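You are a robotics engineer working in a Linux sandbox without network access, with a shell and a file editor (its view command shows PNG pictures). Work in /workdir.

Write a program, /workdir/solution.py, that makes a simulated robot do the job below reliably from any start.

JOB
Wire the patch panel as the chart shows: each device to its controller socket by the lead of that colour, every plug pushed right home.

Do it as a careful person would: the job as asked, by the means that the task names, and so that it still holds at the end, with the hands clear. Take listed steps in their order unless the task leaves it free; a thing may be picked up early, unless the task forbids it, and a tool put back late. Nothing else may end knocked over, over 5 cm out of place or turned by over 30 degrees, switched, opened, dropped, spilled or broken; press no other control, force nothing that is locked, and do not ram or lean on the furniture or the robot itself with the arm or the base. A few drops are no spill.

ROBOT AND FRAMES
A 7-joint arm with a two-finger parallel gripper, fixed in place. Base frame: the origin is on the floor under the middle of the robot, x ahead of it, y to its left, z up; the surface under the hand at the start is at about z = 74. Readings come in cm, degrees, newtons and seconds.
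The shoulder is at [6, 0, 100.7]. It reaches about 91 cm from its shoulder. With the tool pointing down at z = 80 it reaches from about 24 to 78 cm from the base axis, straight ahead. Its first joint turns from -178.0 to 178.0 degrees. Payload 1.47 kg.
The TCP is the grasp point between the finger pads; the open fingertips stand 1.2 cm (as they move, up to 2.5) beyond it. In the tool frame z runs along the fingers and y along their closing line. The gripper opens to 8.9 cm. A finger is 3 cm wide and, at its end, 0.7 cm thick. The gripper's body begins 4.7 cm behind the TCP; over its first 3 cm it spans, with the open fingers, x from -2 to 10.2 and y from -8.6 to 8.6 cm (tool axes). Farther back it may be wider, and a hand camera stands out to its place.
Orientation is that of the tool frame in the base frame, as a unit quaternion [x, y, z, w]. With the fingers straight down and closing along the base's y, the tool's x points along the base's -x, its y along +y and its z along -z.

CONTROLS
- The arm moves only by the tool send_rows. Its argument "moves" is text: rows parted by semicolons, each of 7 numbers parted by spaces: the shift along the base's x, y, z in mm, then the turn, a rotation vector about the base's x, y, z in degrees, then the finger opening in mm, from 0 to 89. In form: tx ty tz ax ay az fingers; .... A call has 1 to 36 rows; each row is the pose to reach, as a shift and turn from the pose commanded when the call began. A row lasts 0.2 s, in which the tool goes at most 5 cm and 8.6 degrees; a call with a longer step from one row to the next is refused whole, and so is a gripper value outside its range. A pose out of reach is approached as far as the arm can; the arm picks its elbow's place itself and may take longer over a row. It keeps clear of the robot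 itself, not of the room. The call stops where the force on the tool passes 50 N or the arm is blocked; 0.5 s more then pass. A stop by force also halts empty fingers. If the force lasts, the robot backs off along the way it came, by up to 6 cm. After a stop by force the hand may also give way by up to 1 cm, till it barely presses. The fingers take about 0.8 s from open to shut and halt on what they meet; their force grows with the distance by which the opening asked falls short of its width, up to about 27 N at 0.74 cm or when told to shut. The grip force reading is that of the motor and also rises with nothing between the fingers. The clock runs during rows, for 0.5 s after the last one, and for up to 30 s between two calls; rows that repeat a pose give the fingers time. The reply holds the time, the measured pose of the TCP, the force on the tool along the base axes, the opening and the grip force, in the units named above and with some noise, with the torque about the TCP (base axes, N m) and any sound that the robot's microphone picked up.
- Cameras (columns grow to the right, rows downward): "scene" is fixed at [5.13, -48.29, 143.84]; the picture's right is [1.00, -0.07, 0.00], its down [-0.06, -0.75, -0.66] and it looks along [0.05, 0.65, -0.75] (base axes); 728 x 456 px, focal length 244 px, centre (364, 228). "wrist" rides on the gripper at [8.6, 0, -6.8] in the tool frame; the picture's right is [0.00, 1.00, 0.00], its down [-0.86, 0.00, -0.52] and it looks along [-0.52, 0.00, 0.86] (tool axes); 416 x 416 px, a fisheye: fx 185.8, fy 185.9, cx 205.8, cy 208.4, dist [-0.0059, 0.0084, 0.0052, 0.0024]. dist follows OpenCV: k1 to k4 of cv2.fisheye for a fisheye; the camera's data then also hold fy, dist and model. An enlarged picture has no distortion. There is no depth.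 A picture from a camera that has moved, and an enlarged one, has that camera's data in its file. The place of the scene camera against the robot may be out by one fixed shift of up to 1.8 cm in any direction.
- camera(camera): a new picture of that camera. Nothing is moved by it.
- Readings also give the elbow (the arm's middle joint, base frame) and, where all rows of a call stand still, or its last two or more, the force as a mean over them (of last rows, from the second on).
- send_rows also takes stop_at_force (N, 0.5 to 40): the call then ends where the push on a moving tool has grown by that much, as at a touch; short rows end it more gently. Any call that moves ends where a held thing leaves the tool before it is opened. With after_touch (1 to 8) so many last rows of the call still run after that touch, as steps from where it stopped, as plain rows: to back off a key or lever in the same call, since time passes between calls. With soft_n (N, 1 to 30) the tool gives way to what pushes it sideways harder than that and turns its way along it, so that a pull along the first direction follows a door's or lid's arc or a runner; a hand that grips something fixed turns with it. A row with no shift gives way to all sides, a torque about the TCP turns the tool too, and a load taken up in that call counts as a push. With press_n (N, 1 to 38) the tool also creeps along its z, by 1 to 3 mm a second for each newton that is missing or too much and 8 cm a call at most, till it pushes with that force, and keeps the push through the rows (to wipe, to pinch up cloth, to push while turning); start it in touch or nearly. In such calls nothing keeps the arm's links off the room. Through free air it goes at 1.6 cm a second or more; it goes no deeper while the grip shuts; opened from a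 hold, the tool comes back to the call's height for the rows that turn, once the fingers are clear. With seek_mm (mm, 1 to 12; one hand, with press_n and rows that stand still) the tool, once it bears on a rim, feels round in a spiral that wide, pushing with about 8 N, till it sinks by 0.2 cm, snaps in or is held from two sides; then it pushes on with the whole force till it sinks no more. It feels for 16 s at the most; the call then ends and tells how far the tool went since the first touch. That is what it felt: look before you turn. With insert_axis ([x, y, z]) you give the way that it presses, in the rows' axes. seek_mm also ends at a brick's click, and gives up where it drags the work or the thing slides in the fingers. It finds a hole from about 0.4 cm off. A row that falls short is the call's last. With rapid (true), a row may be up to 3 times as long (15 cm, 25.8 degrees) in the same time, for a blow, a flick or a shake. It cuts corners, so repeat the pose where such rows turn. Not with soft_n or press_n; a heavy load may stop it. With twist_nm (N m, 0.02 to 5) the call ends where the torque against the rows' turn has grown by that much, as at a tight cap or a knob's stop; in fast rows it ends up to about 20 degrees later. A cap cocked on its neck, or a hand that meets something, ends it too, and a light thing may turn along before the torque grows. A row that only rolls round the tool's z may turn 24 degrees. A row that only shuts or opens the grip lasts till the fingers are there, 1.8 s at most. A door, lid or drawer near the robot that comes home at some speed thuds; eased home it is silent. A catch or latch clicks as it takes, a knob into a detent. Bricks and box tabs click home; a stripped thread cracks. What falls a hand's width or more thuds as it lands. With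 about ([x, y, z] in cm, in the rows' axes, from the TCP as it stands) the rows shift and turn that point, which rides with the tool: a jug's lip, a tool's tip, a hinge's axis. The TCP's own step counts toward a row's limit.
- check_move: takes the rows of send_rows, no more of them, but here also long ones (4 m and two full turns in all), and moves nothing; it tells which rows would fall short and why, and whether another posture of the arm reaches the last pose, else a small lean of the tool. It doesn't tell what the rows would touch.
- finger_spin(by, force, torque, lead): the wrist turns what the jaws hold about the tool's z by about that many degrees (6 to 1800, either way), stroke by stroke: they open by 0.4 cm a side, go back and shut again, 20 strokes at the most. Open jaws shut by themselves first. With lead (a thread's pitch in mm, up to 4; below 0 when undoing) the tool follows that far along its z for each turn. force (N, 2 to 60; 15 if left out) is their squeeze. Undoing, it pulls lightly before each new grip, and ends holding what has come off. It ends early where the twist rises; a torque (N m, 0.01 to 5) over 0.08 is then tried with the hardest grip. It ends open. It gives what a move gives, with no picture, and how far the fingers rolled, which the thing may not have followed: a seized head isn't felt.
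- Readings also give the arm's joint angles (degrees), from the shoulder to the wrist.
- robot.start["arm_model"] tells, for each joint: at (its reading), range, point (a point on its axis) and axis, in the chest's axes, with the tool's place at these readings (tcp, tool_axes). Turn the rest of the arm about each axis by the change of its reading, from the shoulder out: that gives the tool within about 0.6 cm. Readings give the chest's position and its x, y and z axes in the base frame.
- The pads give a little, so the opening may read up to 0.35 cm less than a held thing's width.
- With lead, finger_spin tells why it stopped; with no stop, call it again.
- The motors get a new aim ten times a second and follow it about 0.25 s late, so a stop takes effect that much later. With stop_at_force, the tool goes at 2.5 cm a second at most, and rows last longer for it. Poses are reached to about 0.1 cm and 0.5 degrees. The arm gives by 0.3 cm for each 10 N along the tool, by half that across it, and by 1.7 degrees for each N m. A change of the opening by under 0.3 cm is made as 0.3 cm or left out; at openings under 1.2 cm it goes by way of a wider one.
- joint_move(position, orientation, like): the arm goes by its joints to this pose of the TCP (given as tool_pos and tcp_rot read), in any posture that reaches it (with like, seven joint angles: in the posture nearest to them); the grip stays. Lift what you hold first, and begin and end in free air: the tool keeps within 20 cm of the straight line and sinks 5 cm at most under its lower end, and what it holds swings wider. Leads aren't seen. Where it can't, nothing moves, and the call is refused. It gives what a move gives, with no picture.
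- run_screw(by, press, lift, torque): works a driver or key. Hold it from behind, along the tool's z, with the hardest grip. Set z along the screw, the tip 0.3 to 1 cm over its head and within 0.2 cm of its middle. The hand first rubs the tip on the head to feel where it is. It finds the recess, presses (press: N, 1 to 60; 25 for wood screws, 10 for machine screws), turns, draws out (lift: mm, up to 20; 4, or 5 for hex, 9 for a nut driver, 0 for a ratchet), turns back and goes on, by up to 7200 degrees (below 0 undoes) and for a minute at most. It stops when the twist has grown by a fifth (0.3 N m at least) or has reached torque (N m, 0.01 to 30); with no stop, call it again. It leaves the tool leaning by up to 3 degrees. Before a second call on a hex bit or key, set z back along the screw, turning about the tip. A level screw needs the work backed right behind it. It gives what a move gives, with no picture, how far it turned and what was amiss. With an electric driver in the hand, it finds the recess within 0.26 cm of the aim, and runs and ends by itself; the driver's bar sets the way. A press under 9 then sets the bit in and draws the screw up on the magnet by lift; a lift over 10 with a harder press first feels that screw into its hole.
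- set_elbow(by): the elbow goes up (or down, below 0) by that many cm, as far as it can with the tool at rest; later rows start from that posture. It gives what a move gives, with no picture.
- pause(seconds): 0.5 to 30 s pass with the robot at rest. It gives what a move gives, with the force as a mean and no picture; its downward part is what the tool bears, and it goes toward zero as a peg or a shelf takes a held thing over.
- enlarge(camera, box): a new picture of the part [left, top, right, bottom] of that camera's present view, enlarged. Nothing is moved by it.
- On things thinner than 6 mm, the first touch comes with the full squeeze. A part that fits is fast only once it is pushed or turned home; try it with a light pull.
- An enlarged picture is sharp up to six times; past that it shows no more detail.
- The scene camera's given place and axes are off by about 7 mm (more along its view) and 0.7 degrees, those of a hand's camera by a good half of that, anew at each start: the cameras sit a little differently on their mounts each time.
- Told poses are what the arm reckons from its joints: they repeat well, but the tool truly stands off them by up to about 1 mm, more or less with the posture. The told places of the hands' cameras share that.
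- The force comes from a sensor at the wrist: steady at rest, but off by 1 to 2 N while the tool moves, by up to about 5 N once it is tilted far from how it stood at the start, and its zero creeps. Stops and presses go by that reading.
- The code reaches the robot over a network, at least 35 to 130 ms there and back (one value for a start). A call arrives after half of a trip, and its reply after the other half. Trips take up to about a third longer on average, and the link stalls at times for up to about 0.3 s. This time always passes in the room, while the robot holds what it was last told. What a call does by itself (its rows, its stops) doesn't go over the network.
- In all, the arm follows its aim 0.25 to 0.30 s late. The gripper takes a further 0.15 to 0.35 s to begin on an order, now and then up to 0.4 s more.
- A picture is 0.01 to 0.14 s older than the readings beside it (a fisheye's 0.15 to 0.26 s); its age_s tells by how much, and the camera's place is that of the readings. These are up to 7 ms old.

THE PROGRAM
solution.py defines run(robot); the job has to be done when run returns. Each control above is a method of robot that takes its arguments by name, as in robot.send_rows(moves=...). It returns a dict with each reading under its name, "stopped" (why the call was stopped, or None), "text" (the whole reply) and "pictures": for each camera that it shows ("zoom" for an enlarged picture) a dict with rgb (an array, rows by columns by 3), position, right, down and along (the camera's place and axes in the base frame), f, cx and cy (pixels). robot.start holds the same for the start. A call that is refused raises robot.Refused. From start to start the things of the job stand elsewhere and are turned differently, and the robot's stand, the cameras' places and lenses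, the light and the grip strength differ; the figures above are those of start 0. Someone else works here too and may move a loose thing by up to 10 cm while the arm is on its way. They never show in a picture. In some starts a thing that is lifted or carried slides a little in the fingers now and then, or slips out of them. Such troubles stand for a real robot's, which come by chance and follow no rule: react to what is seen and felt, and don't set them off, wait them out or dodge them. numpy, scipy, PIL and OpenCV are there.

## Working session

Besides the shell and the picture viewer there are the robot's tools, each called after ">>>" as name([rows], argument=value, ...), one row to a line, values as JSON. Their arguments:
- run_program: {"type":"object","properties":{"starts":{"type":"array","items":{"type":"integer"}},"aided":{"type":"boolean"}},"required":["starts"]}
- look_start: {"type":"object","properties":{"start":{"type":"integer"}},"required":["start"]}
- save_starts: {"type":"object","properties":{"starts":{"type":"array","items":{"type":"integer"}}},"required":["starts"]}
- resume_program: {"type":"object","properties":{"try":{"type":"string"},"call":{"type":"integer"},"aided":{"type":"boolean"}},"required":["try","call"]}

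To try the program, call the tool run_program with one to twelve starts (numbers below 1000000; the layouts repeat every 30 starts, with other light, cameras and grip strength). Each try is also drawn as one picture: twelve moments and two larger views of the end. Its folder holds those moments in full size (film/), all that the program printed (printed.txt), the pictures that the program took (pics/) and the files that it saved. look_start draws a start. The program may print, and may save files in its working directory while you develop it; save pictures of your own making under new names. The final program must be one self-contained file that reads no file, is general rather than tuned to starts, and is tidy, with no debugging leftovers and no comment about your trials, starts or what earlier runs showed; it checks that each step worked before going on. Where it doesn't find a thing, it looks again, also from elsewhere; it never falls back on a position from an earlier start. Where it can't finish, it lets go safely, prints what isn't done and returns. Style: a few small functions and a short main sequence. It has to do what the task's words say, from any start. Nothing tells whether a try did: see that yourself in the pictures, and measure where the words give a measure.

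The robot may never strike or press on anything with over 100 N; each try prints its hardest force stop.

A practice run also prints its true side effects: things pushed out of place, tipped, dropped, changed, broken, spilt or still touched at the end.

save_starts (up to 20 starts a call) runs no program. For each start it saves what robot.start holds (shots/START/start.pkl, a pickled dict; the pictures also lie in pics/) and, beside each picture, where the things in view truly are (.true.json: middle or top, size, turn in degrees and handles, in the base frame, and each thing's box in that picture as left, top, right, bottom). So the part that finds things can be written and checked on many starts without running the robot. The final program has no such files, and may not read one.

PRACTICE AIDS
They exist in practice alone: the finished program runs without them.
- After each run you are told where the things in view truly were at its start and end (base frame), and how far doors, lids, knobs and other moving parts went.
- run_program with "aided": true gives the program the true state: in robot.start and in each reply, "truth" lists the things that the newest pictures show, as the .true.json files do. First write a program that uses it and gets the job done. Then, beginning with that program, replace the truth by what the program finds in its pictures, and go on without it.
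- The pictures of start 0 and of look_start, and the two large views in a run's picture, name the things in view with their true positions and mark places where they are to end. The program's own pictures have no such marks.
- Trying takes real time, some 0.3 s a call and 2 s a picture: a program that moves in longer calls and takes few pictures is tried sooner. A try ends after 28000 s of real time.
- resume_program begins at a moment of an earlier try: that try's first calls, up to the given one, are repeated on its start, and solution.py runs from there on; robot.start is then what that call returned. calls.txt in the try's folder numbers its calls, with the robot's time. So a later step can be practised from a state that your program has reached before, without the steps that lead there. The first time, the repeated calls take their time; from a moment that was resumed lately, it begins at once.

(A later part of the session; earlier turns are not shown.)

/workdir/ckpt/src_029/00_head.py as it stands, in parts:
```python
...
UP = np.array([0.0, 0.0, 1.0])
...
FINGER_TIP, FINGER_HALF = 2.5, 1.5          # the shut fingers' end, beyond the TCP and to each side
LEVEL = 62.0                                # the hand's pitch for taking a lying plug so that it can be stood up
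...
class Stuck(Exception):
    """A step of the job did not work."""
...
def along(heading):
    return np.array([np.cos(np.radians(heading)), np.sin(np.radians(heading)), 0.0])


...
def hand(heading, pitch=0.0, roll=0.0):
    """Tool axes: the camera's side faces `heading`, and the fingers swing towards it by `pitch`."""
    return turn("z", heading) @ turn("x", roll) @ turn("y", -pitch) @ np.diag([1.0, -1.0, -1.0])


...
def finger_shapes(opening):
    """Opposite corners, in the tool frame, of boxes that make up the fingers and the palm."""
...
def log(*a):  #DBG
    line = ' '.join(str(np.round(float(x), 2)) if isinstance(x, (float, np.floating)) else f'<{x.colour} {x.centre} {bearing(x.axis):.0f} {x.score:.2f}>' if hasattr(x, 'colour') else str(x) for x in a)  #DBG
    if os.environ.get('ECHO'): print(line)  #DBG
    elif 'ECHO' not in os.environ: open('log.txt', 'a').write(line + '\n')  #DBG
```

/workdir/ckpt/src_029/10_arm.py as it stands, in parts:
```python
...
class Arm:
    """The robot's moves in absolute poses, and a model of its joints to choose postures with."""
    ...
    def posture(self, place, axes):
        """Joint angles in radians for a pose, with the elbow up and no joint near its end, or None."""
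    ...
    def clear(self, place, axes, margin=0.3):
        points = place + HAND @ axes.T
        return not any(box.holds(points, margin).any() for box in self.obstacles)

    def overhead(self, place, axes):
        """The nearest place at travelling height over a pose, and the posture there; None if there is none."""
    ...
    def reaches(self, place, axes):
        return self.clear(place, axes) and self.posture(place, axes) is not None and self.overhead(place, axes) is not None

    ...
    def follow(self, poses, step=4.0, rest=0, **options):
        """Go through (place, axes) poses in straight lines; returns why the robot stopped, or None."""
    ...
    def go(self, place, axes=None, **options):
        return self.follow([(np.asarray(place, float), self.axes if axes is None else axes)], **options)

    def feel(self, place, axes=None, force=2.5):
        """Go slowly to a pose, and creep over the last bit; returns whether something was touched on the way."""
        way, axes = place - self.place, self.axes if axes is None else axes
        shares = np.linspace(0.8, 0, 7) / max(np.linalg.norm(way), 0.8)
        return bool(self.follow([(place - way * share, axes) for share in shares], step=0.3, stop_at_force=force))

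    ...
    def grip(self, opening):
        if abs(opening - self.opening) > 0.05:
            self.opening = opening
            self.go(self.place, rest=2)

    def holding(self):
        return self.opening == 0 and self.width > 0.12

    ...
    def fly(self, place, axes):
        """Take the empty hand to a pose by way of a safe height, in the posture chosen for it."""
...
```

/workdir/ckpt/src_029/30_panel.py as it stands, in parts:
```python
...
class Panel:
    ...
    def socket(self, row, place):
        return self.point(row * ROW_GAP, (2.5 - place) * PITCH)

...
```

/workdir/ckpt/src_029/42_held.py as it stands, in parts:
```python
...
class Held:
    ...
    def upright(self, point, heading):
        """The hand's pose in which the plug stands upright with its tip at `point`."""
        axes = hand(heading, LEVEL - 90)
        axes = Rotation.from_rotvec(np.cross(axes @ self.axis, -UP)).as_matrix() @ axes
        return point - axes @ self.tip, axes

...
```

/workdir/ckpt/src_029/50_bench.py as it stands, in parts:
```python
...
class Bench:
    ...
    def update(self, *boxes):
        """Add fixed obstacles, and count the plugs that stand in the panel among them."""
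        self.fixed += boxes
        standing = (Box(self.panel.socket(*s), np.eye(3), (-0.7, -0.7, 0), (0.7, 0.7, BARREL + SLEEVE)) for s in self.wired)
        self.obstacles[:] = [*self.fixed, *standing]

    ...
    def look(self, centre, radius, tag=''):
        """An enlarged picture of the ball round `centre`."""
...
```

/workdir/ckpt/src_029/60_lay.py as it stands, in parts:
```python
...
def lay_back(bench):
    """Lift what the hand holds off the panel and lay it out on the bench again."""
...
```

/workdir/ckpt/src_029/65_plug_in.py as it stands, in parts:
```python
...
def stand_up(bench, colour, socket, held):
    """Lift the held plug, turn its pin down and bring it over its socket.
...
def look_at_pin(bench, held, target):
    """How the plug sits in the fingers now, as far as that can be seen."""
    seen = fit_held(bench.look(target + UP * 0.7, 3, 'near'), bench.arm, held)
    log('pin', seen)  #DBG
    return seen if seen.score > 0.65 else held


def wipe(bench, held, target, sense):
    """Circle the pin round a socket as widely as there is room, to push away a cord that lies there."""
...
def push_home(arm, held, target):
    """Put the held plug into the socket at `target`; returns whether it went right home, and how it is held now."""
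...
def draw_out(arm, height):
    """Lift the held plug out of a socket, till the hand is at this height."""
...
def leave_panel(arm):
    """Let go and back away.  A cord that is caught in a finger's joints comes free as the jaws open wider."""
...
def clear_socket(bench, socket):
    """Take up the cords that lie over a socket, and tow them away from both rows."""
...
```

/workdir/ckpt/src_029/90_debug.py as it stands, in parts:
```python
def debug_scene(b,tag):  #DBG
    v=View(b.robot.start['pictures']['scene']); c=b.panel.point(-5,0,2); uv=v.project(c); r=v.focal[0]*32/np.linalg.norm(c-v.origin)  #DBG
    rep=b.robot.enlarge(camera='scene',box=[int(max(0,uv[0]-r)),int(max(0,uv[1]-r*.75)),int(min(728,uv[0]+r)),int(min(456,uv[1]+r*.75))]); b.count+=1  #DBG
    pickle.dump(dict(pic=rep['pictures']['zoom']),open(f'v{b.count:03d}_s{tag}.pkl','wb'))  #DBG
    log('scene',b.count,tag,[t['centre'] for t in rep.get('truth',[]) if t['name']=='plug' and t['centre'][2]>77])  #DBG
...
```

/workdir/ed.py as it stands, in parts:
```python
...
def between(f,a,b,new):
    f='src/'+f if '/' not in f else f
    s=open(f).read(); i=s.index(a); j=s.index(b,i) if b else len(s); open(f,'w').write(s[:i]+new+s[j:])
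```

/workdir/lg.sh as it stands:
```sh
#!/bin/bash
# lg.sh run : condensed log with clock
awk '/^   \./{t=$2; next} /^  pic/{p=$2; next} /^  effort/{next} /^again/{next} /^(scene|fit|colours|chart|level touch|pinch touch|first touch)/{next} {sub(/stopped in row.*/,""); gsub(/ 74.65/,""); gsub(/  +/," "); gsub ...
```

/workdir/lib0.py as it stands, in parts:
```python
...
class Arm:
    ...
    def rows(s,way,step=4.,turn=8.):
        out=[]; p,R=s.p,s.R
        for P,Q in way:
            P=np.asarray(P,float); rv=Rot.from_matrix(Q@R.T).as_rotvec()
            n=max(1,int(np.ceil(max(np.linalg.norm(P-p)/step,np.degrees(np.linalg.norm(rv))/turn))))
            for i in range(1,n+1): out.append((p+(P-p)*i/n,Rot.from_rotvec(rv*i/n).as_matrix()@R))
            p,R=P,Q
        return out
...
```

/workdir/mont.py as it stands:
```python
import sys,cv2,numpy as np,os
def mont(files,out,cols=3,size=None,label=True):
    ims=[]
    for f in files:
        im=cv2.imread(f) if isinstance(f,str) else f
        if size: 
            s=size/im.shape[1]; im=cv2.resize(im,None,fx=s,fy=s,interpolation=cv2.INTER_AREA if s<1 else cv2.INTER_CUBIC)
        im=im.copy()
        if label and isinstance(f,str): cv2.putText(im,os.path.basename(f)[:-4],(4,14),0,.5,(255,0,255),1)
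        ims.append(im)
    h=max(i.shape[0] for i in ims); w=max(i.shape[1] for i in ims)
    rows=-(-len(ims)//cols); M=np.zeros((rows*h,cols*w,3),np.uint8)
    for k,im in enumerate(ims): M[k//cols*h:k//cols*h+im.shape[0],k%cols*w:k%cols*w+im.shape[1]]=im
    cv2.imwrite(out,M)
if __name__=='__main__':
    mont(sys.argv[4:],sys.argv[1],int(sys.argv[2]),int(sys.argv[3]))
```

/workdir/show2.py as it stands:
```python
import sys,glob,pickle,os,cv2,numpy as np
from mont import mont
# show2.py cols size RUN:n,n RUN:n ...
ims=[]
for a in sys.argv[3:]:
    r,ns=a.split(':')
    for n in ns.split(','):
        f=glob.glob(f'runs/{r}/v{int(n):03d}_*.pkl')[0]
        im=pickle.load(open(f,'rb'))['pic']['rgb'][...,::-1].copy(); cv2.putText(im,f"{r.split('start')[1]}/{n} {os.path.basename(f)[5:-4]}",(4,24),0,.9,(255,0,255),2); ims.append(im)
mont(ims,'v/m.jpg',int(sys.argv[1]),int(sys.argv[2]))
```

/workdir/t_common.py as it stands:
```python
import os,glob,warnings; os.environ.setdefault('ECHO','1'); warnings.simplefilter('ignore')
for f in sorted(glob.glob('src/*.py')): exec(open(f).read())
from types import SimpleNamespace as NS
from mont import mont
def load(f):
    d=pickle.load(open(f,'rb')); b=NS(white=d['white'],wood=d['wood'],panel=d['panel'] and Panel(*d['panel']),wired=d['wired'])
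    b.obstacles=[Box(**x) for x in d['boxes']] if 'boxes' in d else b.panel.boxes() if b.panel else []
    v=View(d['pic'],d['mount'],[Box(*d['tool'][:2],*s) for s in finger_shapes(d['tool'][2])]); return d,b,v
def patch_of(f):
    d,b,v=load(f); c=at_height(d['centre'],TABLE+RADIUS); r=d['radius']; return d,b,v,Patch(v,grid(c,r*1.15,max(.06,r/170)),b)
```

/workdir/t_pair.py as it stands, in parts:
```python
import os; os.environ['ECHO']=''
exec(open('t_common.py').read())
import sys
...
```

```bash
cd /workdir && for r in 029_start75 029_start79 029_start85; do echo == $r; ./lg.sh $r | awk '/PLUG </&&!/UNPLUG/{buf=""} {if($3!="dab"&&$3!="ready"&&$3!="place"&&$3!="wipe"&&$3!="pinch"&&$3!="SPRING") buf=buf"\n"$0} /STUCK.*(slipped|home)/{print buf; buf=""}' | cut -c1-125 | grep -v '^$' | grep -v 'CLEAR\|TOWED\|SNAG' | head -46; done
```

```text
== 029_start75
574 p50 PLUG <black [ 36.84 -17.51 ] -110 0.94> (1, 1)
586 p52 held 1.28 <off0.65 y-0.12 p2 w-1 sc0.83>
607 p53 pin <off0.60 y0.04 p2 w-1 sc0.83>
634 p53 SEAT False 0.42:1 0.46:4 0.70:3 0.71:7 0.71:10 0.74:13 0.82:15 1.23:11r 1.26:14 1.38:16 1.74:12r
662 p55 pin <off0.10 y0.04 p2 w-1 sc0.91>
662 p55 STUCK the black plug slipped in the fingers
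702 p57 PLUG <black [34.8 33.61] 170 0.96> (1, 1)
795 p65 held 1.28 <off0.82 y-0.17 p9 w0 sc0.82>
816 p66 pin <off0.79 y0.05 p9 w-1 sc0.87>
841 p66 SEAT False 0.35:4 0.41:7 0.46:10 0.73:8 0.73:11 0.73:15 0.87:16r 0.93:18r
841 p66 REGRIP 0.93
861 p66 SEAT False 1.07:4 1.07:6 1.08:10 1.09:14 1.11:17 1.37:14r 1.39:18 1.51:20r
889 p68 pin <off0.19 y0.04 p0 w0 sc0.98>
917 p68 SEAT False 0.29:2 0.42:5 0.67:4 0.75:7 0.78:9 0.85:11 0.90:14 0.93:16 1.18:16r 1.23:19*r
941 p70 pin <off0.29 y0.04 p0 w0 sc0.99>
972 p70 SEAT False 0.47:2 0.73:1 0.74:4 0.82:7 0.89:10 0.92:13 0.94:15 1.11:17r 1.33:16r 1.44:16*r
997 p72 pin <off0.17 y0.04 p0 w0 sc0.98>
1029 p72 SEAT False 0.45:3 0.73:2 0.82:4 0.86:6 0.88:10 0.92:13 0.98:16 1.11:18r
1143 p76 STUCK the black plug did not go home
1146 p78 PLUG <black [30.85 28.27] 160 0.96> (1, 1)
1158 p80 held 1.32 <off0.91 y-0.44 p1 w7 sc0.91>
1179 p81 pin <off0.92 y-0.59 p1 w7 sc0.98>
1210 p81 SEAT False 0.39:3 0.47:5 0.51:7 0.75:5 0.75:10 0.77:14 0.80:17 1.06:15r 1.32:15r 1.37:17r 1.47:19r
1237 p83 pin <off0.26 y-0.11 p1 w0 sc0.96>
1262 p83 SEAT False 0.49:4 0.77:3 0.79:7 0.87:9 0.92:11 0.98:15 1.05:15r 1.10:18r
1287 p85 pin <off0.23 y-0.12 p1 w0 sc0.99>
1317 p85 SEAT False 0.46:4 0.54:5 0.84:4 0.91:7 0.95:9 1.01:12 1.07:14 1.22:13 1.32:17 1.34:20r
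1342 p87 pin <off0.31 y-0.12 p1 w0 sc0.96>
1369 p87 SEAT False 0.43:3 0.51:5 0.80:3 0.86:6 0.93:9 0.97:11 1.06:14 1.24:13 1.24:17 1.31:18r 1.38:19r
1501 p92 STUCK the black plug did not go home
1728 p106 PLUG <black [31.9 20.66] -150 0.94> (1, 1)
1824 p114 held 1.28 <off0.75 y-0.07 p1 w-1 sc0.84>
1845 p115 pin <off0.71 y0.17 p1 w-1 sc0.98>
1875 p115 SEAT False 0.45:3 0.69:1 0.79:5 0.85:7 0.90:10 0.94:12 0.98:14 1.23:14 1.37:15 1.64:12r 1.65:16 1.85:16r
1904 p117 pin <off0.17 y0.07 p1 w-1 sc0.98>
1930 p117 SEAT False 0.39:3 0.66:2 0.75:4 0.82:7 0.86:9 0.93:12 0.97:14 1.17:14 1.21:18 1.38:18*r
1956 p119 pin <off-0.01 y0.09 p1 w-1 sc0.98>
1956 p119 STUCK the black plug slipped in the fingers
2475 p153 PLUG <green [35.12 17.97] 90 0.99> (1, 3)
2487 p155 held 1.28 <off0.69 y0.03 p1 w1 sc0.83>
2506 p156 pin <off0.58 y0.03 p1 w1 sc0.61>
2546 p156 SEAT False 0.52:2 0.80:0 0.83:4 0.93:6 0.96:8 1.01:10 1.05:12 1.25:12 1.25:16 1.54:13r 1.54:17 1.63:19r
2567 p158 pin <off0.16 y0.04 p1 w1 sc0.98>
2601 p158 SEAT False 0.59:3 0.63:7 0.66:8 0.71:11 0.74:12 0.77:16 0.82:17r 0.86:20r
2601 p158 REGRIP 0.81
2620 p158 SEAT False 0.83:4 0.83:8 0.83:10 0.86:13 0.86:16 1.14:14r 1.14:18 1.28:20r
== 029_start79
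575 p50 PLUG <blue [ 41.47 -18.62 ] -90 0.97> (1, 4)
587 p52 held 1.27 <off0.77 y0.05 p2 w-1 sc0.76>
606 p53 pin <off0.67 y-0.02 p2 w-1 sc0.97>
641 p53 SEAT False 0.84:4 0.89:6 0.92:9 1.01:11 1.06:13 1.24:13 1.24:16 1.36:16r 1.51:16r 1.70:16r 1.76:20r
669 p55 pin <off0.09 y-0.08 p2 w1 sc0.92>
669 p55 STUCK the blue plug slipped in the fingers
709 p57 PLUG <blue [ 33.11 -15.09 ] -80 0.63> (1, 4)
815 p66 held 1.27 <off0.65 y-0.10 p1 w0 sc0.91>
836 p67 pin <off0.65 y-0.10 p1 w0 sc0.94>
867 p67 SEAT False 0.44:4 0.52:5 0.81:4 0.85:6 0.89:8 0.98:11 1.03:13 1.24:13 1.24:16 1.40:18r 1.56:18r 1.64:18r
893 p69 pin <off0.20 y-0.06 p1 w0 sc0.76>
921 p69 SEAT False 0.41:4 0.70:2 0.73:5 0.79:8 0.85:10 0.87:12 0.96:15 1.20:14r 1.22:17 1.25:20r
941 p71 pin <off0.15 y-0.07 p1 w0 sc0.84>
963 p71 SEAT False 0.39:3 0.48:5 0.73:3 0.80:6 0.87:9 0.95:12 0.99:13 1.16:14 1.19:18
985 p73 pin <off0.11 y-0.10 p1 w0 sc0.79>
985 p73 STUCK the blue plug slipped in the fingers
1020 p75 PLUG <blue [29.84 -6.39] -120 1.00> (1, 4)
1033 p77 held 1.27 <off0.34 y-0.01 p-8 w1 sc0.86>
1042 p79 held 1.27 <off0.55 y-0.02 p-9 w0 sc0.85>
1063 p80 pin <off0.40 y-0.04 p-9 w0 sc0.94>
1091 p80 SEAT False 0.43:2 0.72:0 0.75:4 0.85:7 0.87:8 0.98:12 1.02:14 1.21:13 1.24:18
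1115 p82 pin <off0.29 y-0.13 p-9 w1 sc0.92>
1144 p82 SEAT False 0.35:3 0.67:3 0.72:5 0.76:6 0.84:10 0.91:13 0.99:15 1.19:13r 1.19:17 1.40:17r 1.52:19r
1169 p84 pin <off-0.10 y-0.10 p-9 w1 sc0.90>
1169 p84 STUCK the blue plug slipped in the fingers
2145 p150 PLUG <green [36.6 20.5 ] 110 1.00> (1, 3)
2157 p152 held 1.27 <off0.69 y-0.11 p0 w-0 sc0.84>
2176 p153 pin <off0.71 y-0.06 p0 w-1 sc0.86>
2199 p153 SEAT False 0.36:3 0.45:5 0.75:4 0.76:5 0.80:9 0.84:12 0.86:13 0.90:16 0.96:18r
2199 p153 REGRIP 0.9
2221 p153 SEAT False 0.92:4 0.93:7 0.99:9 1.03:11 1.07:14 1.11:16 1.17:17r 1.41:17r 1.55:19r
2244 p155 pin <off0.17 y-0.11 p0 w-1 sc0.81>
2274 p155 SEAT False 0.50:3 0.77:1 0.78:5 0.83:8 0.87:9 0.92:11 0.99:13 1.03:16 1.22:15r 1.25:19r
2294 p157 pin <off0.12 y-0.11 p-0 w0 sc0.72>
2294 p157 STUCK the green plug slipped in the fingers
2332 p159 PLUG <green [32.93 15.75] 80 0.96> (1, 3)
2376 p164 held 1.32 <off0.64 y0.17 p-0 w-4 sc0.84>
2394 p165 pin <off0.67 y0.16 p-0 w-4 sc0.76>
2427 p165 SEAT False 0.32:2 0.40:4 0.48:6 0.68:6 0.71:8 0.76:12 0.77:13 0.78:16 0.87:17r 1.17:16r 1.29:18r 1.41:20r
2448 p167 pin <off0.06 y-0.03 p-0 w-3 sc0.86>
2448 p167 STUCK the green plug slipped in the fingers
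2481 p169 PLUG <green [33.92 9.65] 90 0.99> (1, 3)
2494 p171 held 1.27 <off0.71 y0.00 p1 w-0 sc0.82>
2514 p172 pin <off0.76 y-0.01 p1 w-0 sc0.83>
2540 p172 SEAT False 0.39:3 0.68:2 0.79:4 0.83:6 0.89:9 0.97:11 1.00:13 1.20:14 1.23:17 1.46:17*r
2562 p174 pin <off0.66 y0.02 p1 w-1 sc0.97>
== 029_start85
454 p37 PLUG <black [ 35.96 -23.09 ] -120 0.99> (1, 1)
466 p39 held 1.3 <off0.82 y0.02 p1 w-2 sc0.89>
487 p40 pin <off0.67 y-0.05 p1 w-0 sc0.73>
519 p40 SEAT False 0.40:3 0.69:2 0.70:7 0.70:8 0.79:10 0.84:13 0.91:16 1.35:12r 1.36:14 1.40:18 1.68:17r 1.73:18r
546 p42 pin <off0.13 y-0.08 p1 w-0 sc0.87>
546 p42 STUCK the black plug slipped in the fingers
586 p44 PLUG <black [34.26 19.98] 80 0.94> (1, 1)
598 p46 held 1.33 <off0.73 y0.23 p-0 w-5 sc0.88>
617 p47 pin <off0.74 y0.14 p-0 w-4 sc0.88>
649 p47 SEAT False 0.33:3 0.44:4 0.71:3 0.76:5 0.82:7 0.84:10 0.85:12 0.86:14 0.87:17 1.27:14r 1.28:18 1.49:17r 1.58:1
676 p49 pin <off0.13 y-0.06 p-0 w-1 sc0.92>
676 p49 STUCK the black plug slipped in the fingers
```

```bash
cd /workdir && python show2.py 6 300 029_start75:53,54,55,66,67,68,81,82,115,116,156,157 029_start79:53,54,67,68,80,81,153,154,165,166,172,173 029_start85:40,41,42,47,48,49
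```

```text
(no output)
```

View /workdir/v/m.jpg

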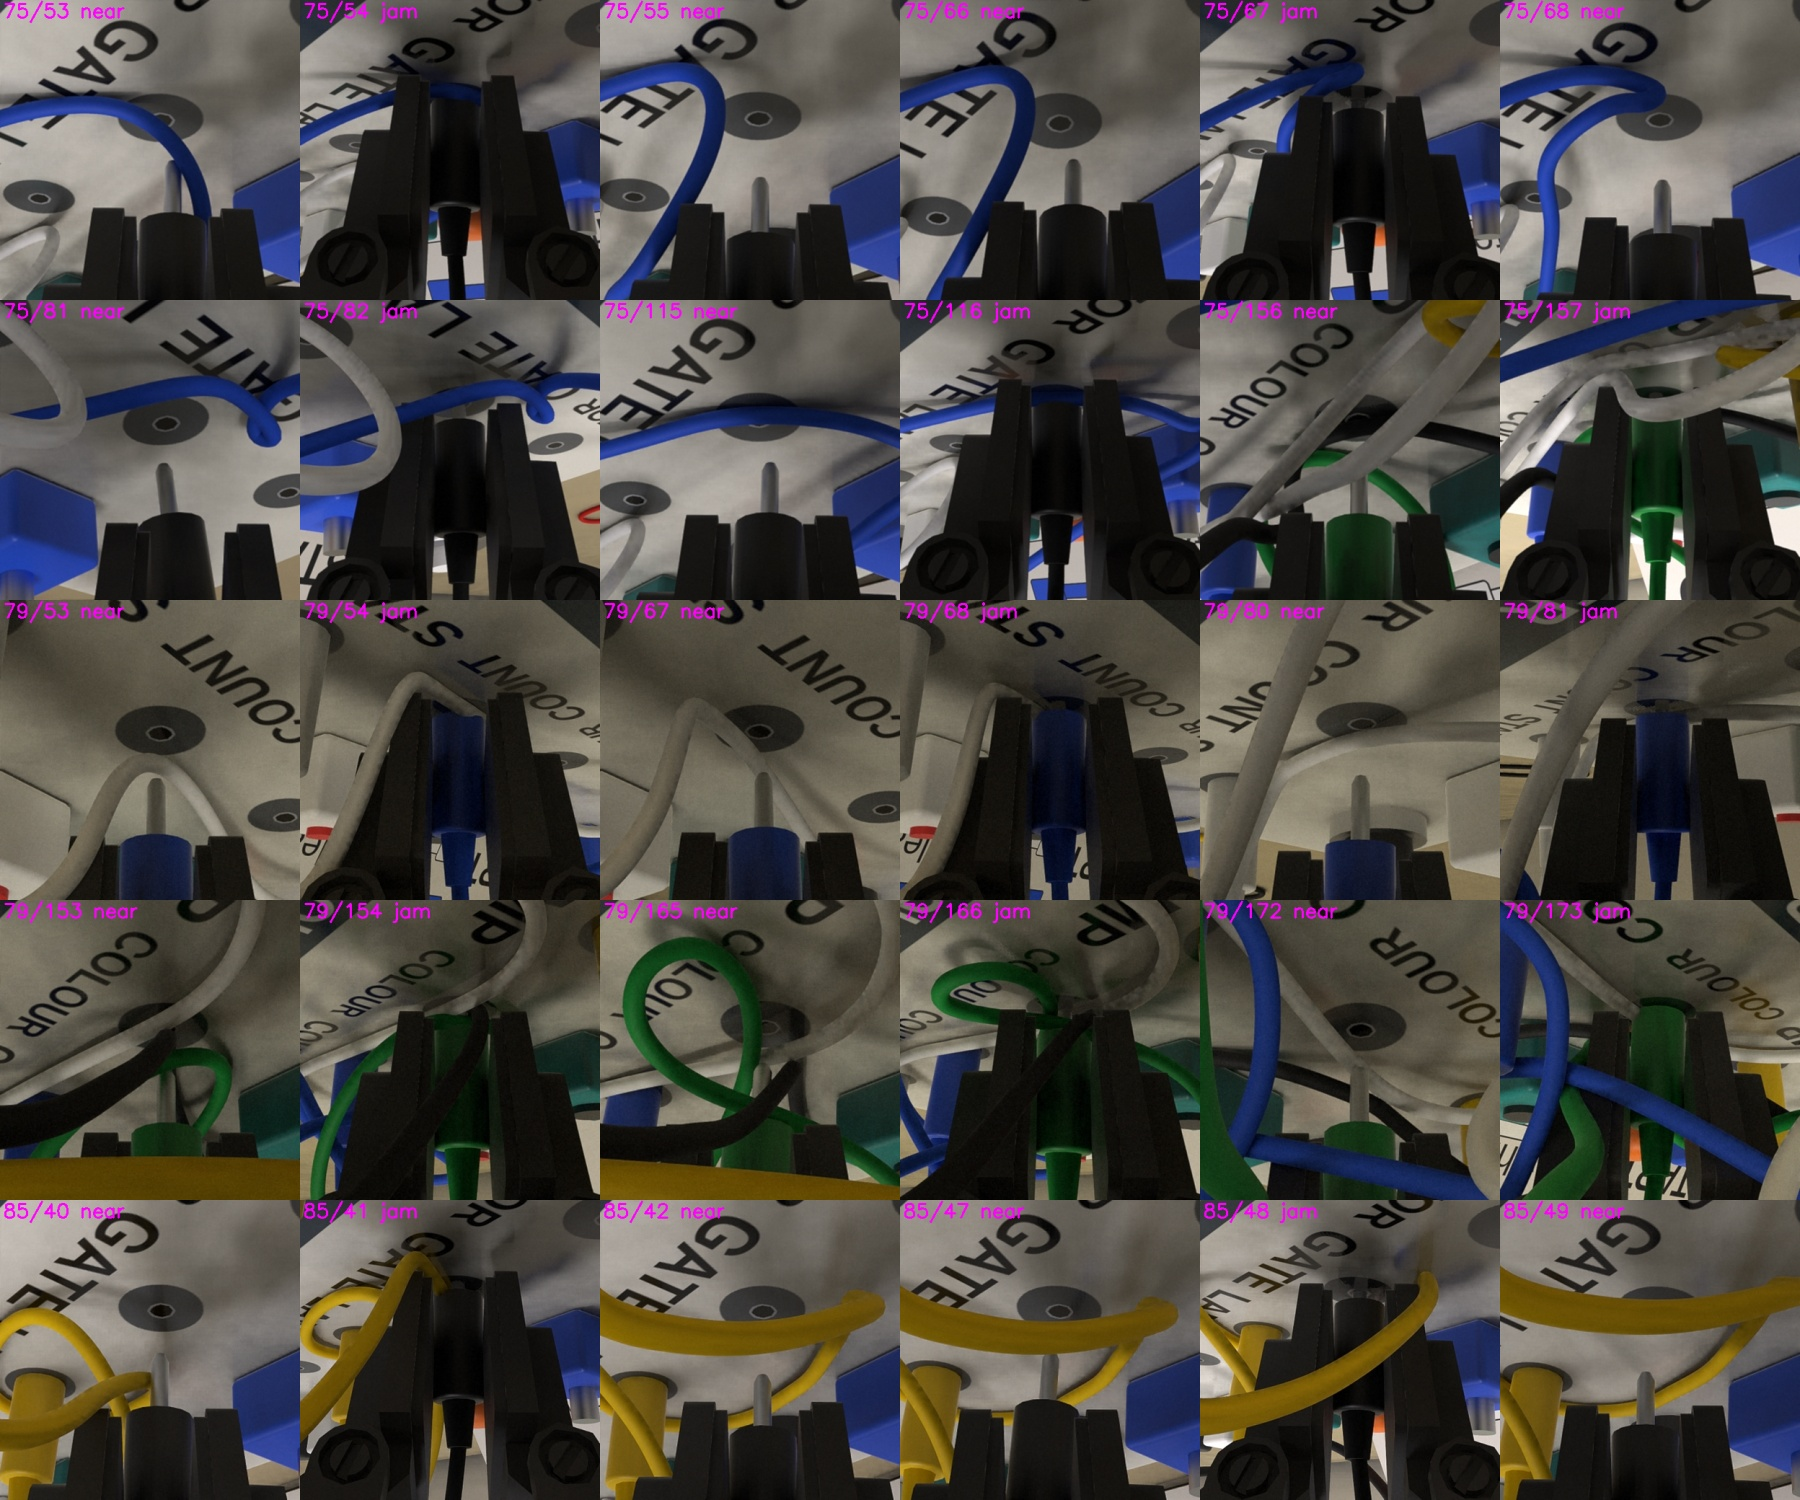

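```bash
cd /workdir && cat > t_jam.py <<'E'
import glob,re,collections,numpy as np
T=[];F=[];by=collections.defaultdict(list)
for f in sorted(glob.glob('runs/02[2-9]_*/log.txt')):
    off=None;n=0;reg=False
    for l in open(f):
        if l.startswith('PLUG'): n=0
        if l.startswith('pin <'):
            if off is not None and n: by[(min(n,2),min(int(off/0.15),4))].append(0)
            off=float(re.search(r'off(\S+)',l)[1]); n+=1; reg=False
        if l.startswith('REGRIP'): reg=True
        if l.startswith('SEAT'):
            w=l.split(); tr=[(float(x.split(':')[0]),int(re.match(r'-?\d+',x.split(':')[1])[0]),'*' in x,'r' in x) for x in w[2:]]
            (T if w[1]=='True' else F).append((f[5:16],tr,reg,l.strip()))
            if w[1]=='True' and off is not None: by[(min(n,2),min(int(off/0.15),4))].append(1); off=None
        if l.startswith('STUCK') and off is not None: by[(min(n,2),min(int(off/0.15),4))].append(0); off=None
print(len(T),len(F))
print({k:(sum(v),len(v)) for k,v in sorted(by.items())})
last=[t[1][-2][0] for t in T if len(t[1])>1]
print('depth before the snap',np.percentile(last,[0,10,50,90,95,98,100]))
for t in T:
    if len(t[1])>1 and t[1][-2][0]>1.08: print(t[0],t[2],t[3][-70:])
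print('fail end',np.percentile([t[1][-1][0] for t in F],[10,25,50,75,90]))
E
python t_jam.py
```

```text
440 178
{(1, 2): (3, 4), (1, 3): (84, 96), (1, 4): (311, 379), (2, 0): (1, 23), (2, 1): (12, 38), (2, 2): (10, 31), (2, 3): (5, 13), (2, 4): (14, 37)}
depth before the snap [0.66   0.92   0.99   1.091  1.1705 1.2744 1.67  ]
022_start32 False ue 0.56:3 0.62:5 0.88:2 0.93:5 1.00:8 1.03:10 1.07:12 1.12:14 1.56:10*
022_start32 False SEAT True 0.49:2 0.78:-0 0.83:3 0.92:5 0.98:9 1.05:11 1.09:12 1.49:9*
022_start32 False .44:3 0.69:3 0.71:6 0.71:9 0.72:13 0.76:16 0.90:16r 1.18:16r 1.58:11*r
022_start36 False ue 0.47:3 0.57:5 0.84:3 0.88:6 0.95:8 1.00:10 1.03:12 1.10:14 1.50:10*
022_start49 False SEAT True 0.50:4 0.56:6 0.78:6 0.79:9 0.80:12 0.87:15 1.13:14r 1.52:9*
022_start51 False 0:0 1.02:3 1.11:4 1.19:6 1.44:4 1.51:8 1.56:9 1.63:12 1.67:14 2.06:11*
022_start55 False 64:1 0.67:6 0.68:10 0.69:11 0.73:14 0.76:18 1.21:13r 1.24:16 1.67:10*r
022_start55 False .49:6 0.53:8 0.78:6 0.78:10 0.78:13 0.79:15 1.10:14r 1.10:17 1.71:10*r
022_start55 False SEAT True 0.51:2 0.81:-0 0.89:2 0.92:5 0.98:8 1.07:9 1.13:12 1.50:8*
022_start57 False ue 0.48:3 0.54:5 0.86:3 0.88:6 0.95:8 1.00:10 1.05:12 1.11:15 1.53:8*r
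022_start59 False 9:3 0.69:7 0.70:10 0.71:14 0.74:18 1.24:12r 1.25:16 1.41:15r 1.87:11*r
022_start59 False 68:3 0.69:4 0.75:7 0.79:11 0.77:12 0.78:15 1.03:15r 1.27:15r 1.74:10*r
024_start32 True SEAT True 1.05:4 1.06:5 1.08:8 1.14:11 1.19:14 1.62:9*
026_start63 False SEAT True 0.58:3 0.65:5 0.96:3 1.01:7 1.04:8 1.15:12 1.20:13 1.61:8*
026_start63 False 0.57:4 0.69:7 0.73:8 0.95:7 0.96:11 1.02:14 1.09:15 1.29:15r 1.71:10*r
026_start67 False rue 0.45:2 0.57:5 0.83:3 0.89:6 0.93:7 1.01:9 1.05:12 1.10:14 1.52:10*
026_start67 False True 0.46:2 0.56:4 0.85:2 0.90:5 0.92:6 0.97:9 1.02:11 1.09:13 1.50:9*
026_start68 False :9 0.82:8 0.82:10 0.83:14 0.83:17 1.16:15r 1.22:17r 1.32:18r 1.82:13*r
026_start68 False SEAT True 0.58:2 0.87:2 0.88:4 0.89:9 0.89:12 0.96:16 1.32:12r 1.72:8*
026_start68 True SEAT True 1.08:4 1.10:8 1.12:9 1.18:13 1.23:15 1.77:9*r
026_start68 True SEAT True 1.02:4 1.02:7 1.07:10 1.11:11 1.14:14 1.17:16 1.69:11*r
026_start70 False SEAT True 0.57:4 0.86:2 0.90:4 0.98:7 1.03:9 1.08:11 1.15:13 1.52:8*
026_start70 False ue 0.47:3 0.57:4 0.83:3 0.87:6 0.94:7 1.02:10 1.05:12 1.12:14 1.50:10*
026_start70 False ue 0.51:3 0.57:4 0.86:2 0.90:5 0.96:8 1.04:10 1.08:12 1.15:14 1.53:10*
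026_start70 False SEAT True 0.51:3 0.80:2 0.86:5 0.93:7 0.99:9 1.06:11 1.10:13 1.50:9*
026_start72 False  0.39:3 0.68:2 0.68:6 0.72:9 0.78:10 0.84:14 0.88:17 1.22:14r 1.59:10*
026_start72 False .64:4 0.64:7 0.63:10 0.66:13 0.66:16 1.12:11r 1.12:14 1.20:16 1.84:9*r
026_start73 False 0.55:3 0.80:1 0.81:6 0.81:10 0.83:13 0.83:15 1.27:12r 1.29:15 1.80:9*r
026_start73 False 0.52:2 0.57:4 0.86:4 0.85:7 0.85:10 0.88:13 0.95:16 1.16:15r 1.55:11*r
026_start73 True SEAT True 0.96:4 0.96:8 0.97:12 0.97:14 0.98:17 1.16:18r 1.74:11*r
026_start73 False 50:5 0.77:3 0.76:6 0.77:11 0.78:13 0.77:17 1.00:18r 1.18:17r 1.69:12*r
026_start78 False SEAT True 0.68:2 0.99:0 1.05:2 1.10:5 1.18:7 1.23:10 1.27:11 1.73:7*
029_start74 False SEAT True 0.83:3 0.88:6 0.94:8 1.01:11 1.10:14 1.12:15 1.51:10*r
029_start74 False ue 0.51:3 0.81:2 0.85:4 0.93:6 0.99:9 1.02:10 1.07:13 1.11:14 1.51:11*
029_start74 False ue 0.48:3 0.59:5 0.86:4 0.89:6 0.95:8 1.01:11 1.05:12 1.10:14 1.50:10*
029_start74 False SEAT True 0.50:3 0.56:4 0.85:3 0.93:5 0.99:7 1.05:11 1.10:13 1.52:9*
029_start75 False e 0.36:3 0.67:1 0.74:4 0.78:7 0.81:11 0.83:14 0.86:17 1.27:13r 1.68:8*
029_start76 False 47:6 0.73:4 0.73:8 0.74:11 0.76:13 0.78:15 0.96:15r 1.09:17r 1.51:13*r
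029_start77 False  0.53:12 0.57:14 0.59:16 0.74:17r 1.08:17r 1.25:16r 1.33:17r 2.00:10*r
029_start77 False :5 0.69:8 0.72:11 0.76:14 0.83:16 0.95:17r 1.13:17r 1.35:17r 1.87:12*r
029_start77 False .59:3 0.69:6 0.75:8 0.81:11 0.86:13 1.04:14 1.07:16 1.17:16r 1.55:14*r
029_start79 False 3 0.55:5 0.83:3 0.88:5 0.92:7 0.97:9 1.02:11 1.09:14 1.12:16 1.58:13*r
029_start82 False 0.45:5 0.68:2 0.75:6 0.80:8 0.81:11 0.82:13 0.84:15 1.11:15r 1.44:12*r
029_start85 False 0.45:6 0.73:4 0.74:8 0.75:10 0.77:13 0.81:17 1.27:12r 1.31:14 1.73:11*
029_start85 False 0.67:2 0.75:4 0.81:7 0.83:9 0.85:13 0.87:16 1.18:14r 1.18:18 1.80:10*r
029_start86 False 0.52:6 0.56:7 0.81:6 0.81:11 0.82:14 0.82:15 1.18:14r 1.20:17 1.79:9*r
029_start86 False ue 0.48:3 0.78:2 0.83:4 0.89:7 0.96:9 1.00:10 1.06:12 1.10:15 1.66:8*r
029_start86 False SEAT True 0.48:2 0.79:0 0.85:3 0.93:6 0.97:8 1.04:9 1.09:13 1.50:8*
029_start86 False SEAT True 0.47:3 0.76:2 0.85:4 0.90:7 0.92:8 1.02:11 1.09:14 1.49:9*
fail end [0.83   1.0825 1.275  1.5    1.7   ]
```

```bash
cd /workdir && cat > e2.py <<'E'
from ed import sub, between
between('65_plug_in.py','def clear_socket','def unplug','''def clear_socket(bench, socket):
    """Take up the cords that lie over a socket with the fingers' corners, and tow them away from both rows."""
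    arm, panel = bench.arm, bench.panel
    for heading in (130, -130, -130, 130):
        axes = hand(heading, LEVEL - 90)
        corner = panel.socket(*socket) + along(heading) * bench.random.uniform(0.2, 0.9)
        low = corner - axes @ [FINGER_HALF, 0, FINGER_TIP]
        arm.grip(2.8)
        arm.fly(low + UP * 8, axes)
        arm.feel(low - UP * 0.5, force=4)
        log('CLEAR', heading, arm.place - low, arm.reply['force'])  #DBG
        arm.go(arm.place + UP * 0.1)
        arm.grip(0)
        bench.look(corner + UP, 4, 'grab')  #DBG
        if arm.holding():
            away = along(panel.yaw + bench.random.uniform(-30, 30)) * (2 * socket[0] - 1)
            ends = (low + UP * 6 + away * length for length in (10, 8, 6))
            end = next((end for end in ends if arm.reaches(end, axes)), low + UP * 6)
            arm.follow([(arm.place + UP * 3.5, axes), (end, axes)], step=0.3, stop_at_force=5)
            log('TOWED', arm.width, arm.place - low, arm.reply['force'])  #DBG
            debug_scene(bench, 'tow')  #DBG
        leave_panel(arm)


def plug_in(bench, colour, socket, held):
    """Put the held plug into its socket and push it home; if cords keep it out, put it down and clear them away."""
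    arm, target = bench.arm, bench.panel.socket(*socket)
    stand_up(bench, colour, socket, held)
    arm.feel(*held.upright(target + UP, arm.heading), force=4)
    for attempt in range(4):
        if attempt and arm.holding():
            wipe(bench, held, target, (-1) ** attempt)
        held = look_at_pin(bench, held, target)
        if not (arm.holding() and 0.15 < held.standoff < 2):
            break
        home, held = push_home(arm, held, target)
        if home:
            bench.wired[socket] = arm.heading
            bench.update()
            return leave_panel(arm)
        bench.look(target + UP, 3.5, 'jam')  #DBG
        draw_out(arm, max(held.upright(target + UP * 0.8, arm.heading)[0][2], arm.place[2]))
    if attempt and arm.holding():
        lay_back(bench)
        clear_socket(bench, socket)
    raise Stuck(f"the {colour} plug did not go home")


''')
E
python e2.py && ./build.sh && cat src/45_chart.py && cat > t_clear.py <<'E'
exec(open('t_common.py').read().replace("'1'","''"))
for r in ('029_start80','029_start82','029_start74','029_start81'):
    st=pickle.load(open(f'runs/{r}/start.pkl','rb')); d,b,v=load(sorted(glob.glob(f'runs/{r}/v*_near.pkl'))[-1])
    arm=Arm(NS(start=st),b.obstacles[:5]); out=[]
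    for s in ((0,0),(0,5),(1,0),(1,3),(1,5)):
        for h in (130,-130):
            axes=hand(h,LEVEL-90); low=b.panel.socket(*s)+along(h)*.2-axes@[FINGER_HALF,0,FINGER_TIP]
            o=[next((L for L in (10,8,6) if arm.reaches(low+UP*6+along(a)*(2*s[0]-1)*L,axes)),0) for a in (-30,0,30)]
            out.append(f"{s[0]}{s[1]}{'+-'[h<0]}:{int(arm.posture(low,axes) is not None)}{int(arm.overhead(low+UP*8,axes) is not None)}{int(arm.clear(low+UP*.35,axes,0))} {min(o)}")
    print(r,b.panel.origin,*out,sep=' | ')
E
python t_clear.py
```

```text
1499 solution.py
# ---------------------------------------------------------------- the chart

CHART_LEAN, CHART_HALF, CHART_HEIGHT = 30.0, 21.0, 30.0
CHART_ROWS = 22.3 - 4.08 * np.arange(6)     # how far up its face the drawn leads are
DRAWN_MIDDLE, DRAWN_LENGTH = 3.5, 22.0


def chart_axes(yaw):
    """Down the chart's face, to its right, and out of it."""
    return turn("z", yaw) @ turn("y", CHART_LEAN) @ np.array([[0, 0, -1.0], [0, -1, 0], [-1, 0, 0]])


def spot_chart(patch):
    """The middle of the chart's foot and its yaw, from the leads drawn on it; None if they do not show."""
    middles, yaws = [], []
    for colour in HUES:
        pieces, count = ndimage.label(patch.match[colour] > 0.4)
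        for n, (rows, columns) in enumerate(ndimage.find_objects(pieces), 1):
            height, width = (rows.stop - rows.start) * patch.step, (columns.stop - columns.start) * patch.step
            if 0.7 < width / DRAWN_LENGTH < 1.4 and height < 0.4 * width:
                ends = [patch.points[:, column][pieces[:, column] == n].mean(axis=0)
                        for column in (columns.start + 2, columns.stop - 3)]
                left, right = ((end - patch.origin) / (patch.origin[2] - end[2]) for end in ends)
                drop = (DRAWN_LENGTH - 5 * patch.step) / np.linalg.norm(left - right)
                middles.append(patch.origin + drop * (left + right) / 2)
                yaws.append(bearing(left - right) - 90)
    if len(yaws) < 2:
        return None
    down, right, _ = chart_axes(np.median(yaws)).T
    feet = [middle + down * (TABLE - middle[2]) / down[2] - right * DRAWN_MIDDLE for middle in middles]
    return np.median(feet, axis=0), np.median(yaws)


def lettering(rgb):
    """Dark print on a light ground as ink from 0 to 1, cut to the print's own box."""
    grey = log_grey(np.nan_to_num(rgb, nan=np.nanmax(rgb)))
    ink = np.float32(ramp(grey, np.percentile(grey, 75), np.percentile(grey, 2)))
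    marks, _ = ndimage.label(ink > 0.5)
    rows, columns = np.nonzero(np.isin(marks, marks[len(marks) // 2]) & (marks > 0))
    return ink[rows.min():rows.max() + 1, columns.min():columns.max() + 1] if len(rows) > 50 else ink


def likeness(ink, scale, label):
    """The best correlation of a piece of print, at about this scale, with a label on the panel."""
    sized = (cv2.resize(ink, None, fx=scale * k, fy=scale * k, interpolation=cv2.INTER_AREA) for k in (0.96, 1, 1.04))
    padded = (cv2.copyMakeBorder(image, 3, 3, 3, 3, cv2.BORDER_CONSTANT) for image in sized)
    fitting = [image for image in padded if np.all(np.less_equal(image.shape, label.shape))]
    return max((cv2.matchTemplate(label, image, cv2.TM_CCOEFF_NORMED).max() for image in fitting), default=0)


def read_chart(view, foot, yaw, panel, panel_views, white):
    """Each colour's (controller socket, device socket), by matching the chart's print with the panel's, if it does."""
    step, axes, upright = 0.05, chart_axes(yaw), turn("z", panel.yaw + 180)
    piece = lambda up, right, half: view.sample(grid(foot + axes @ [-up, right, 0], half, step, axes))

    def label(back, place, half, sign):
        points = grid(panel.point(back, (2.5 - place) * PITCH), half, step, upright)
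        return np.float32(sign * np.ma.median(np.ma.masked_invalid([log_grey(v.sample(points)) for v in panel_views]), 0))

    names = [label(4.9, place, (1.1, 2.7), -1) for place in range(6)]
    letters = [label(-2.75, place, (1.6, 1.8), 1) for place in range(6)]
    by_letter, by_name, by_colour = [], [], []
    for up in CHART_ROWS:
        letter, name = lettering(piece(up + 0.7, 17.6, (2.0, 2.4))), lettering(piece(up + 0.9, -14.3, (1.9, 6.1)))
        by_letter.append([likeness(letter, 2.15 / step / letter.shape[0], other) for other in letters])
        by_name.append([likeness(name, 4.2 / step / name.shape[1], other) for other in names])
        drawn = np.nanmedian([piece(up, DRAWN_MIDDLE + end, (0.3, 0.6)) for end in (-9.7, 9.7)], axis=(0, 1, 2))
        paper = np.nanpercentile(piece(up, DRAWN_MIDDLE, (2, 12)), 75, axis=(0, 1))
        look = np.r_[chroma(drawn) - white, log_grey(drawn) - log_grey(paper)]
        looks = [*([*hue, look[2]] for hue in HUES.values()), (0, 0, 0), (0, 0, -1.4)]
        by_colour.append(1 - np.linalg.norm(look - looks, axis=1) / 2)
    tables = np.nan_to_num([by_letter, by_name, by_colour])
    choices = [linear_sum_assignment(-table)[1] for table in tables]
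    log('chart', choices, [table[range(6), choice].min() for table, choice in zip(tables, choices)], [np.min(np.sort(t, 1)[:, -1] - np.sort(t, 1)[:, -2]) for t in tables])  #DBG
    if any(table[range(6), choice].min() < 0.4 for table, choice in zip(tables, choices)):
        return {}
    return {COLOURS[colour]: ((0, int(letter)), (1, int(name))) for letter, name, colour in zip(*choices)}


029_start80 | [61.69 -5.04 77.41] | 00+:111 10 | 00-:111 10 | 05+:111 10 | 05-:111 10 | 10+:110 10 | 10-:110 10 | 13+:110 10 | 13-:110 10 | 15+:110 10 | 15-:110 10
029_start82 | [51.97 -9.91 77.4 ] | 00+:111 10 | 00-:111 10 | 05+:111 10 | 05-:111 10 | 10+:110 10 | 10-:110 10 | 13+:110 10 | 13-:110 10 | 15+:110 10 | 15-:110 10
029_start74 | [51.67  9.92 77.41] | 00+:111 10 | 00-:111 10 | 05+:111 10 | 05-:111 10 | 10+:110 10 | 10-:110 10 | 13+:110 10 | 13-:110 10 | 15+:110 10 | 15-:110 10
029_start81 | [56.68  5.05 77.41] | 00+:111 10 | 00-:111 10 | 05+:111 10 | 05-:111 10 | 10+:110 10 | 10-:110 10 | 13+:110 10 | 13-:110 10 | 15+:110 10 | 15-:110 10
```

```bash
cd /workdir && cat > t_clear2.py <<'E'
exec(open('t_common.py').read().replace("'1'","''"))
for op in (2.4,2.8):
  for h,p in ((130,-28),(115,-28),(130,-20),(150,-28),(100,-28)):
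    pts=np.array([q for low,high in finger_shapes(op)[1:] for q in itertools.product(*(np.linspace(a,b,12) for a,b in zip(low,high)))])
    axes=hand(h,p); w=(pts-[FINGER_HALF,0,FINGER_TIP-1.3*(op/8.9)**2])@axes.T
    lowp=w[w[:,2]<3.1]; print(op,h,p,'back',lowp[:,0].max().round(2),'at z',lowp[lowp[:,0].argmax(),2].round(1),'side',np.abs(w[w[:,2]<2.8,1]).max().round(2))
E
python t_clear2.py; python show2.py 2 800 029_start80:$(ls runs/029_start80 | grep _cal | head -1 | cut -c2-4),$(ls runs/029_start80 | grep _cal | sed -n 2p | cut -c2-4)
```

```text
2.4 130 -28 back 3.45 at z 2.2 side 3.41
2.4 115 -28 back 3.32 at z 2.2 side 3.26
2.4 130 -20 back 3.64 at z 1.9 side 3.63
2.4 150 -28 back 3.31 at z 1.4 side 3.39
2.4 100 -28 back 2.95 at z 2.2 side 2.99
2.8 130 -28 back 3.6 at z 2.2 side 3.54
2.8 115 -28 back 3.5 at z 2.2 side 3.35
2.8 130 -20 back 3.79 at z 1.9 side 3.76
2.8 150 -28 back 3.41 at z 1.4 side 3.56
2.8 100 -28 back 3.15 at z 2.2 side 3.03
```

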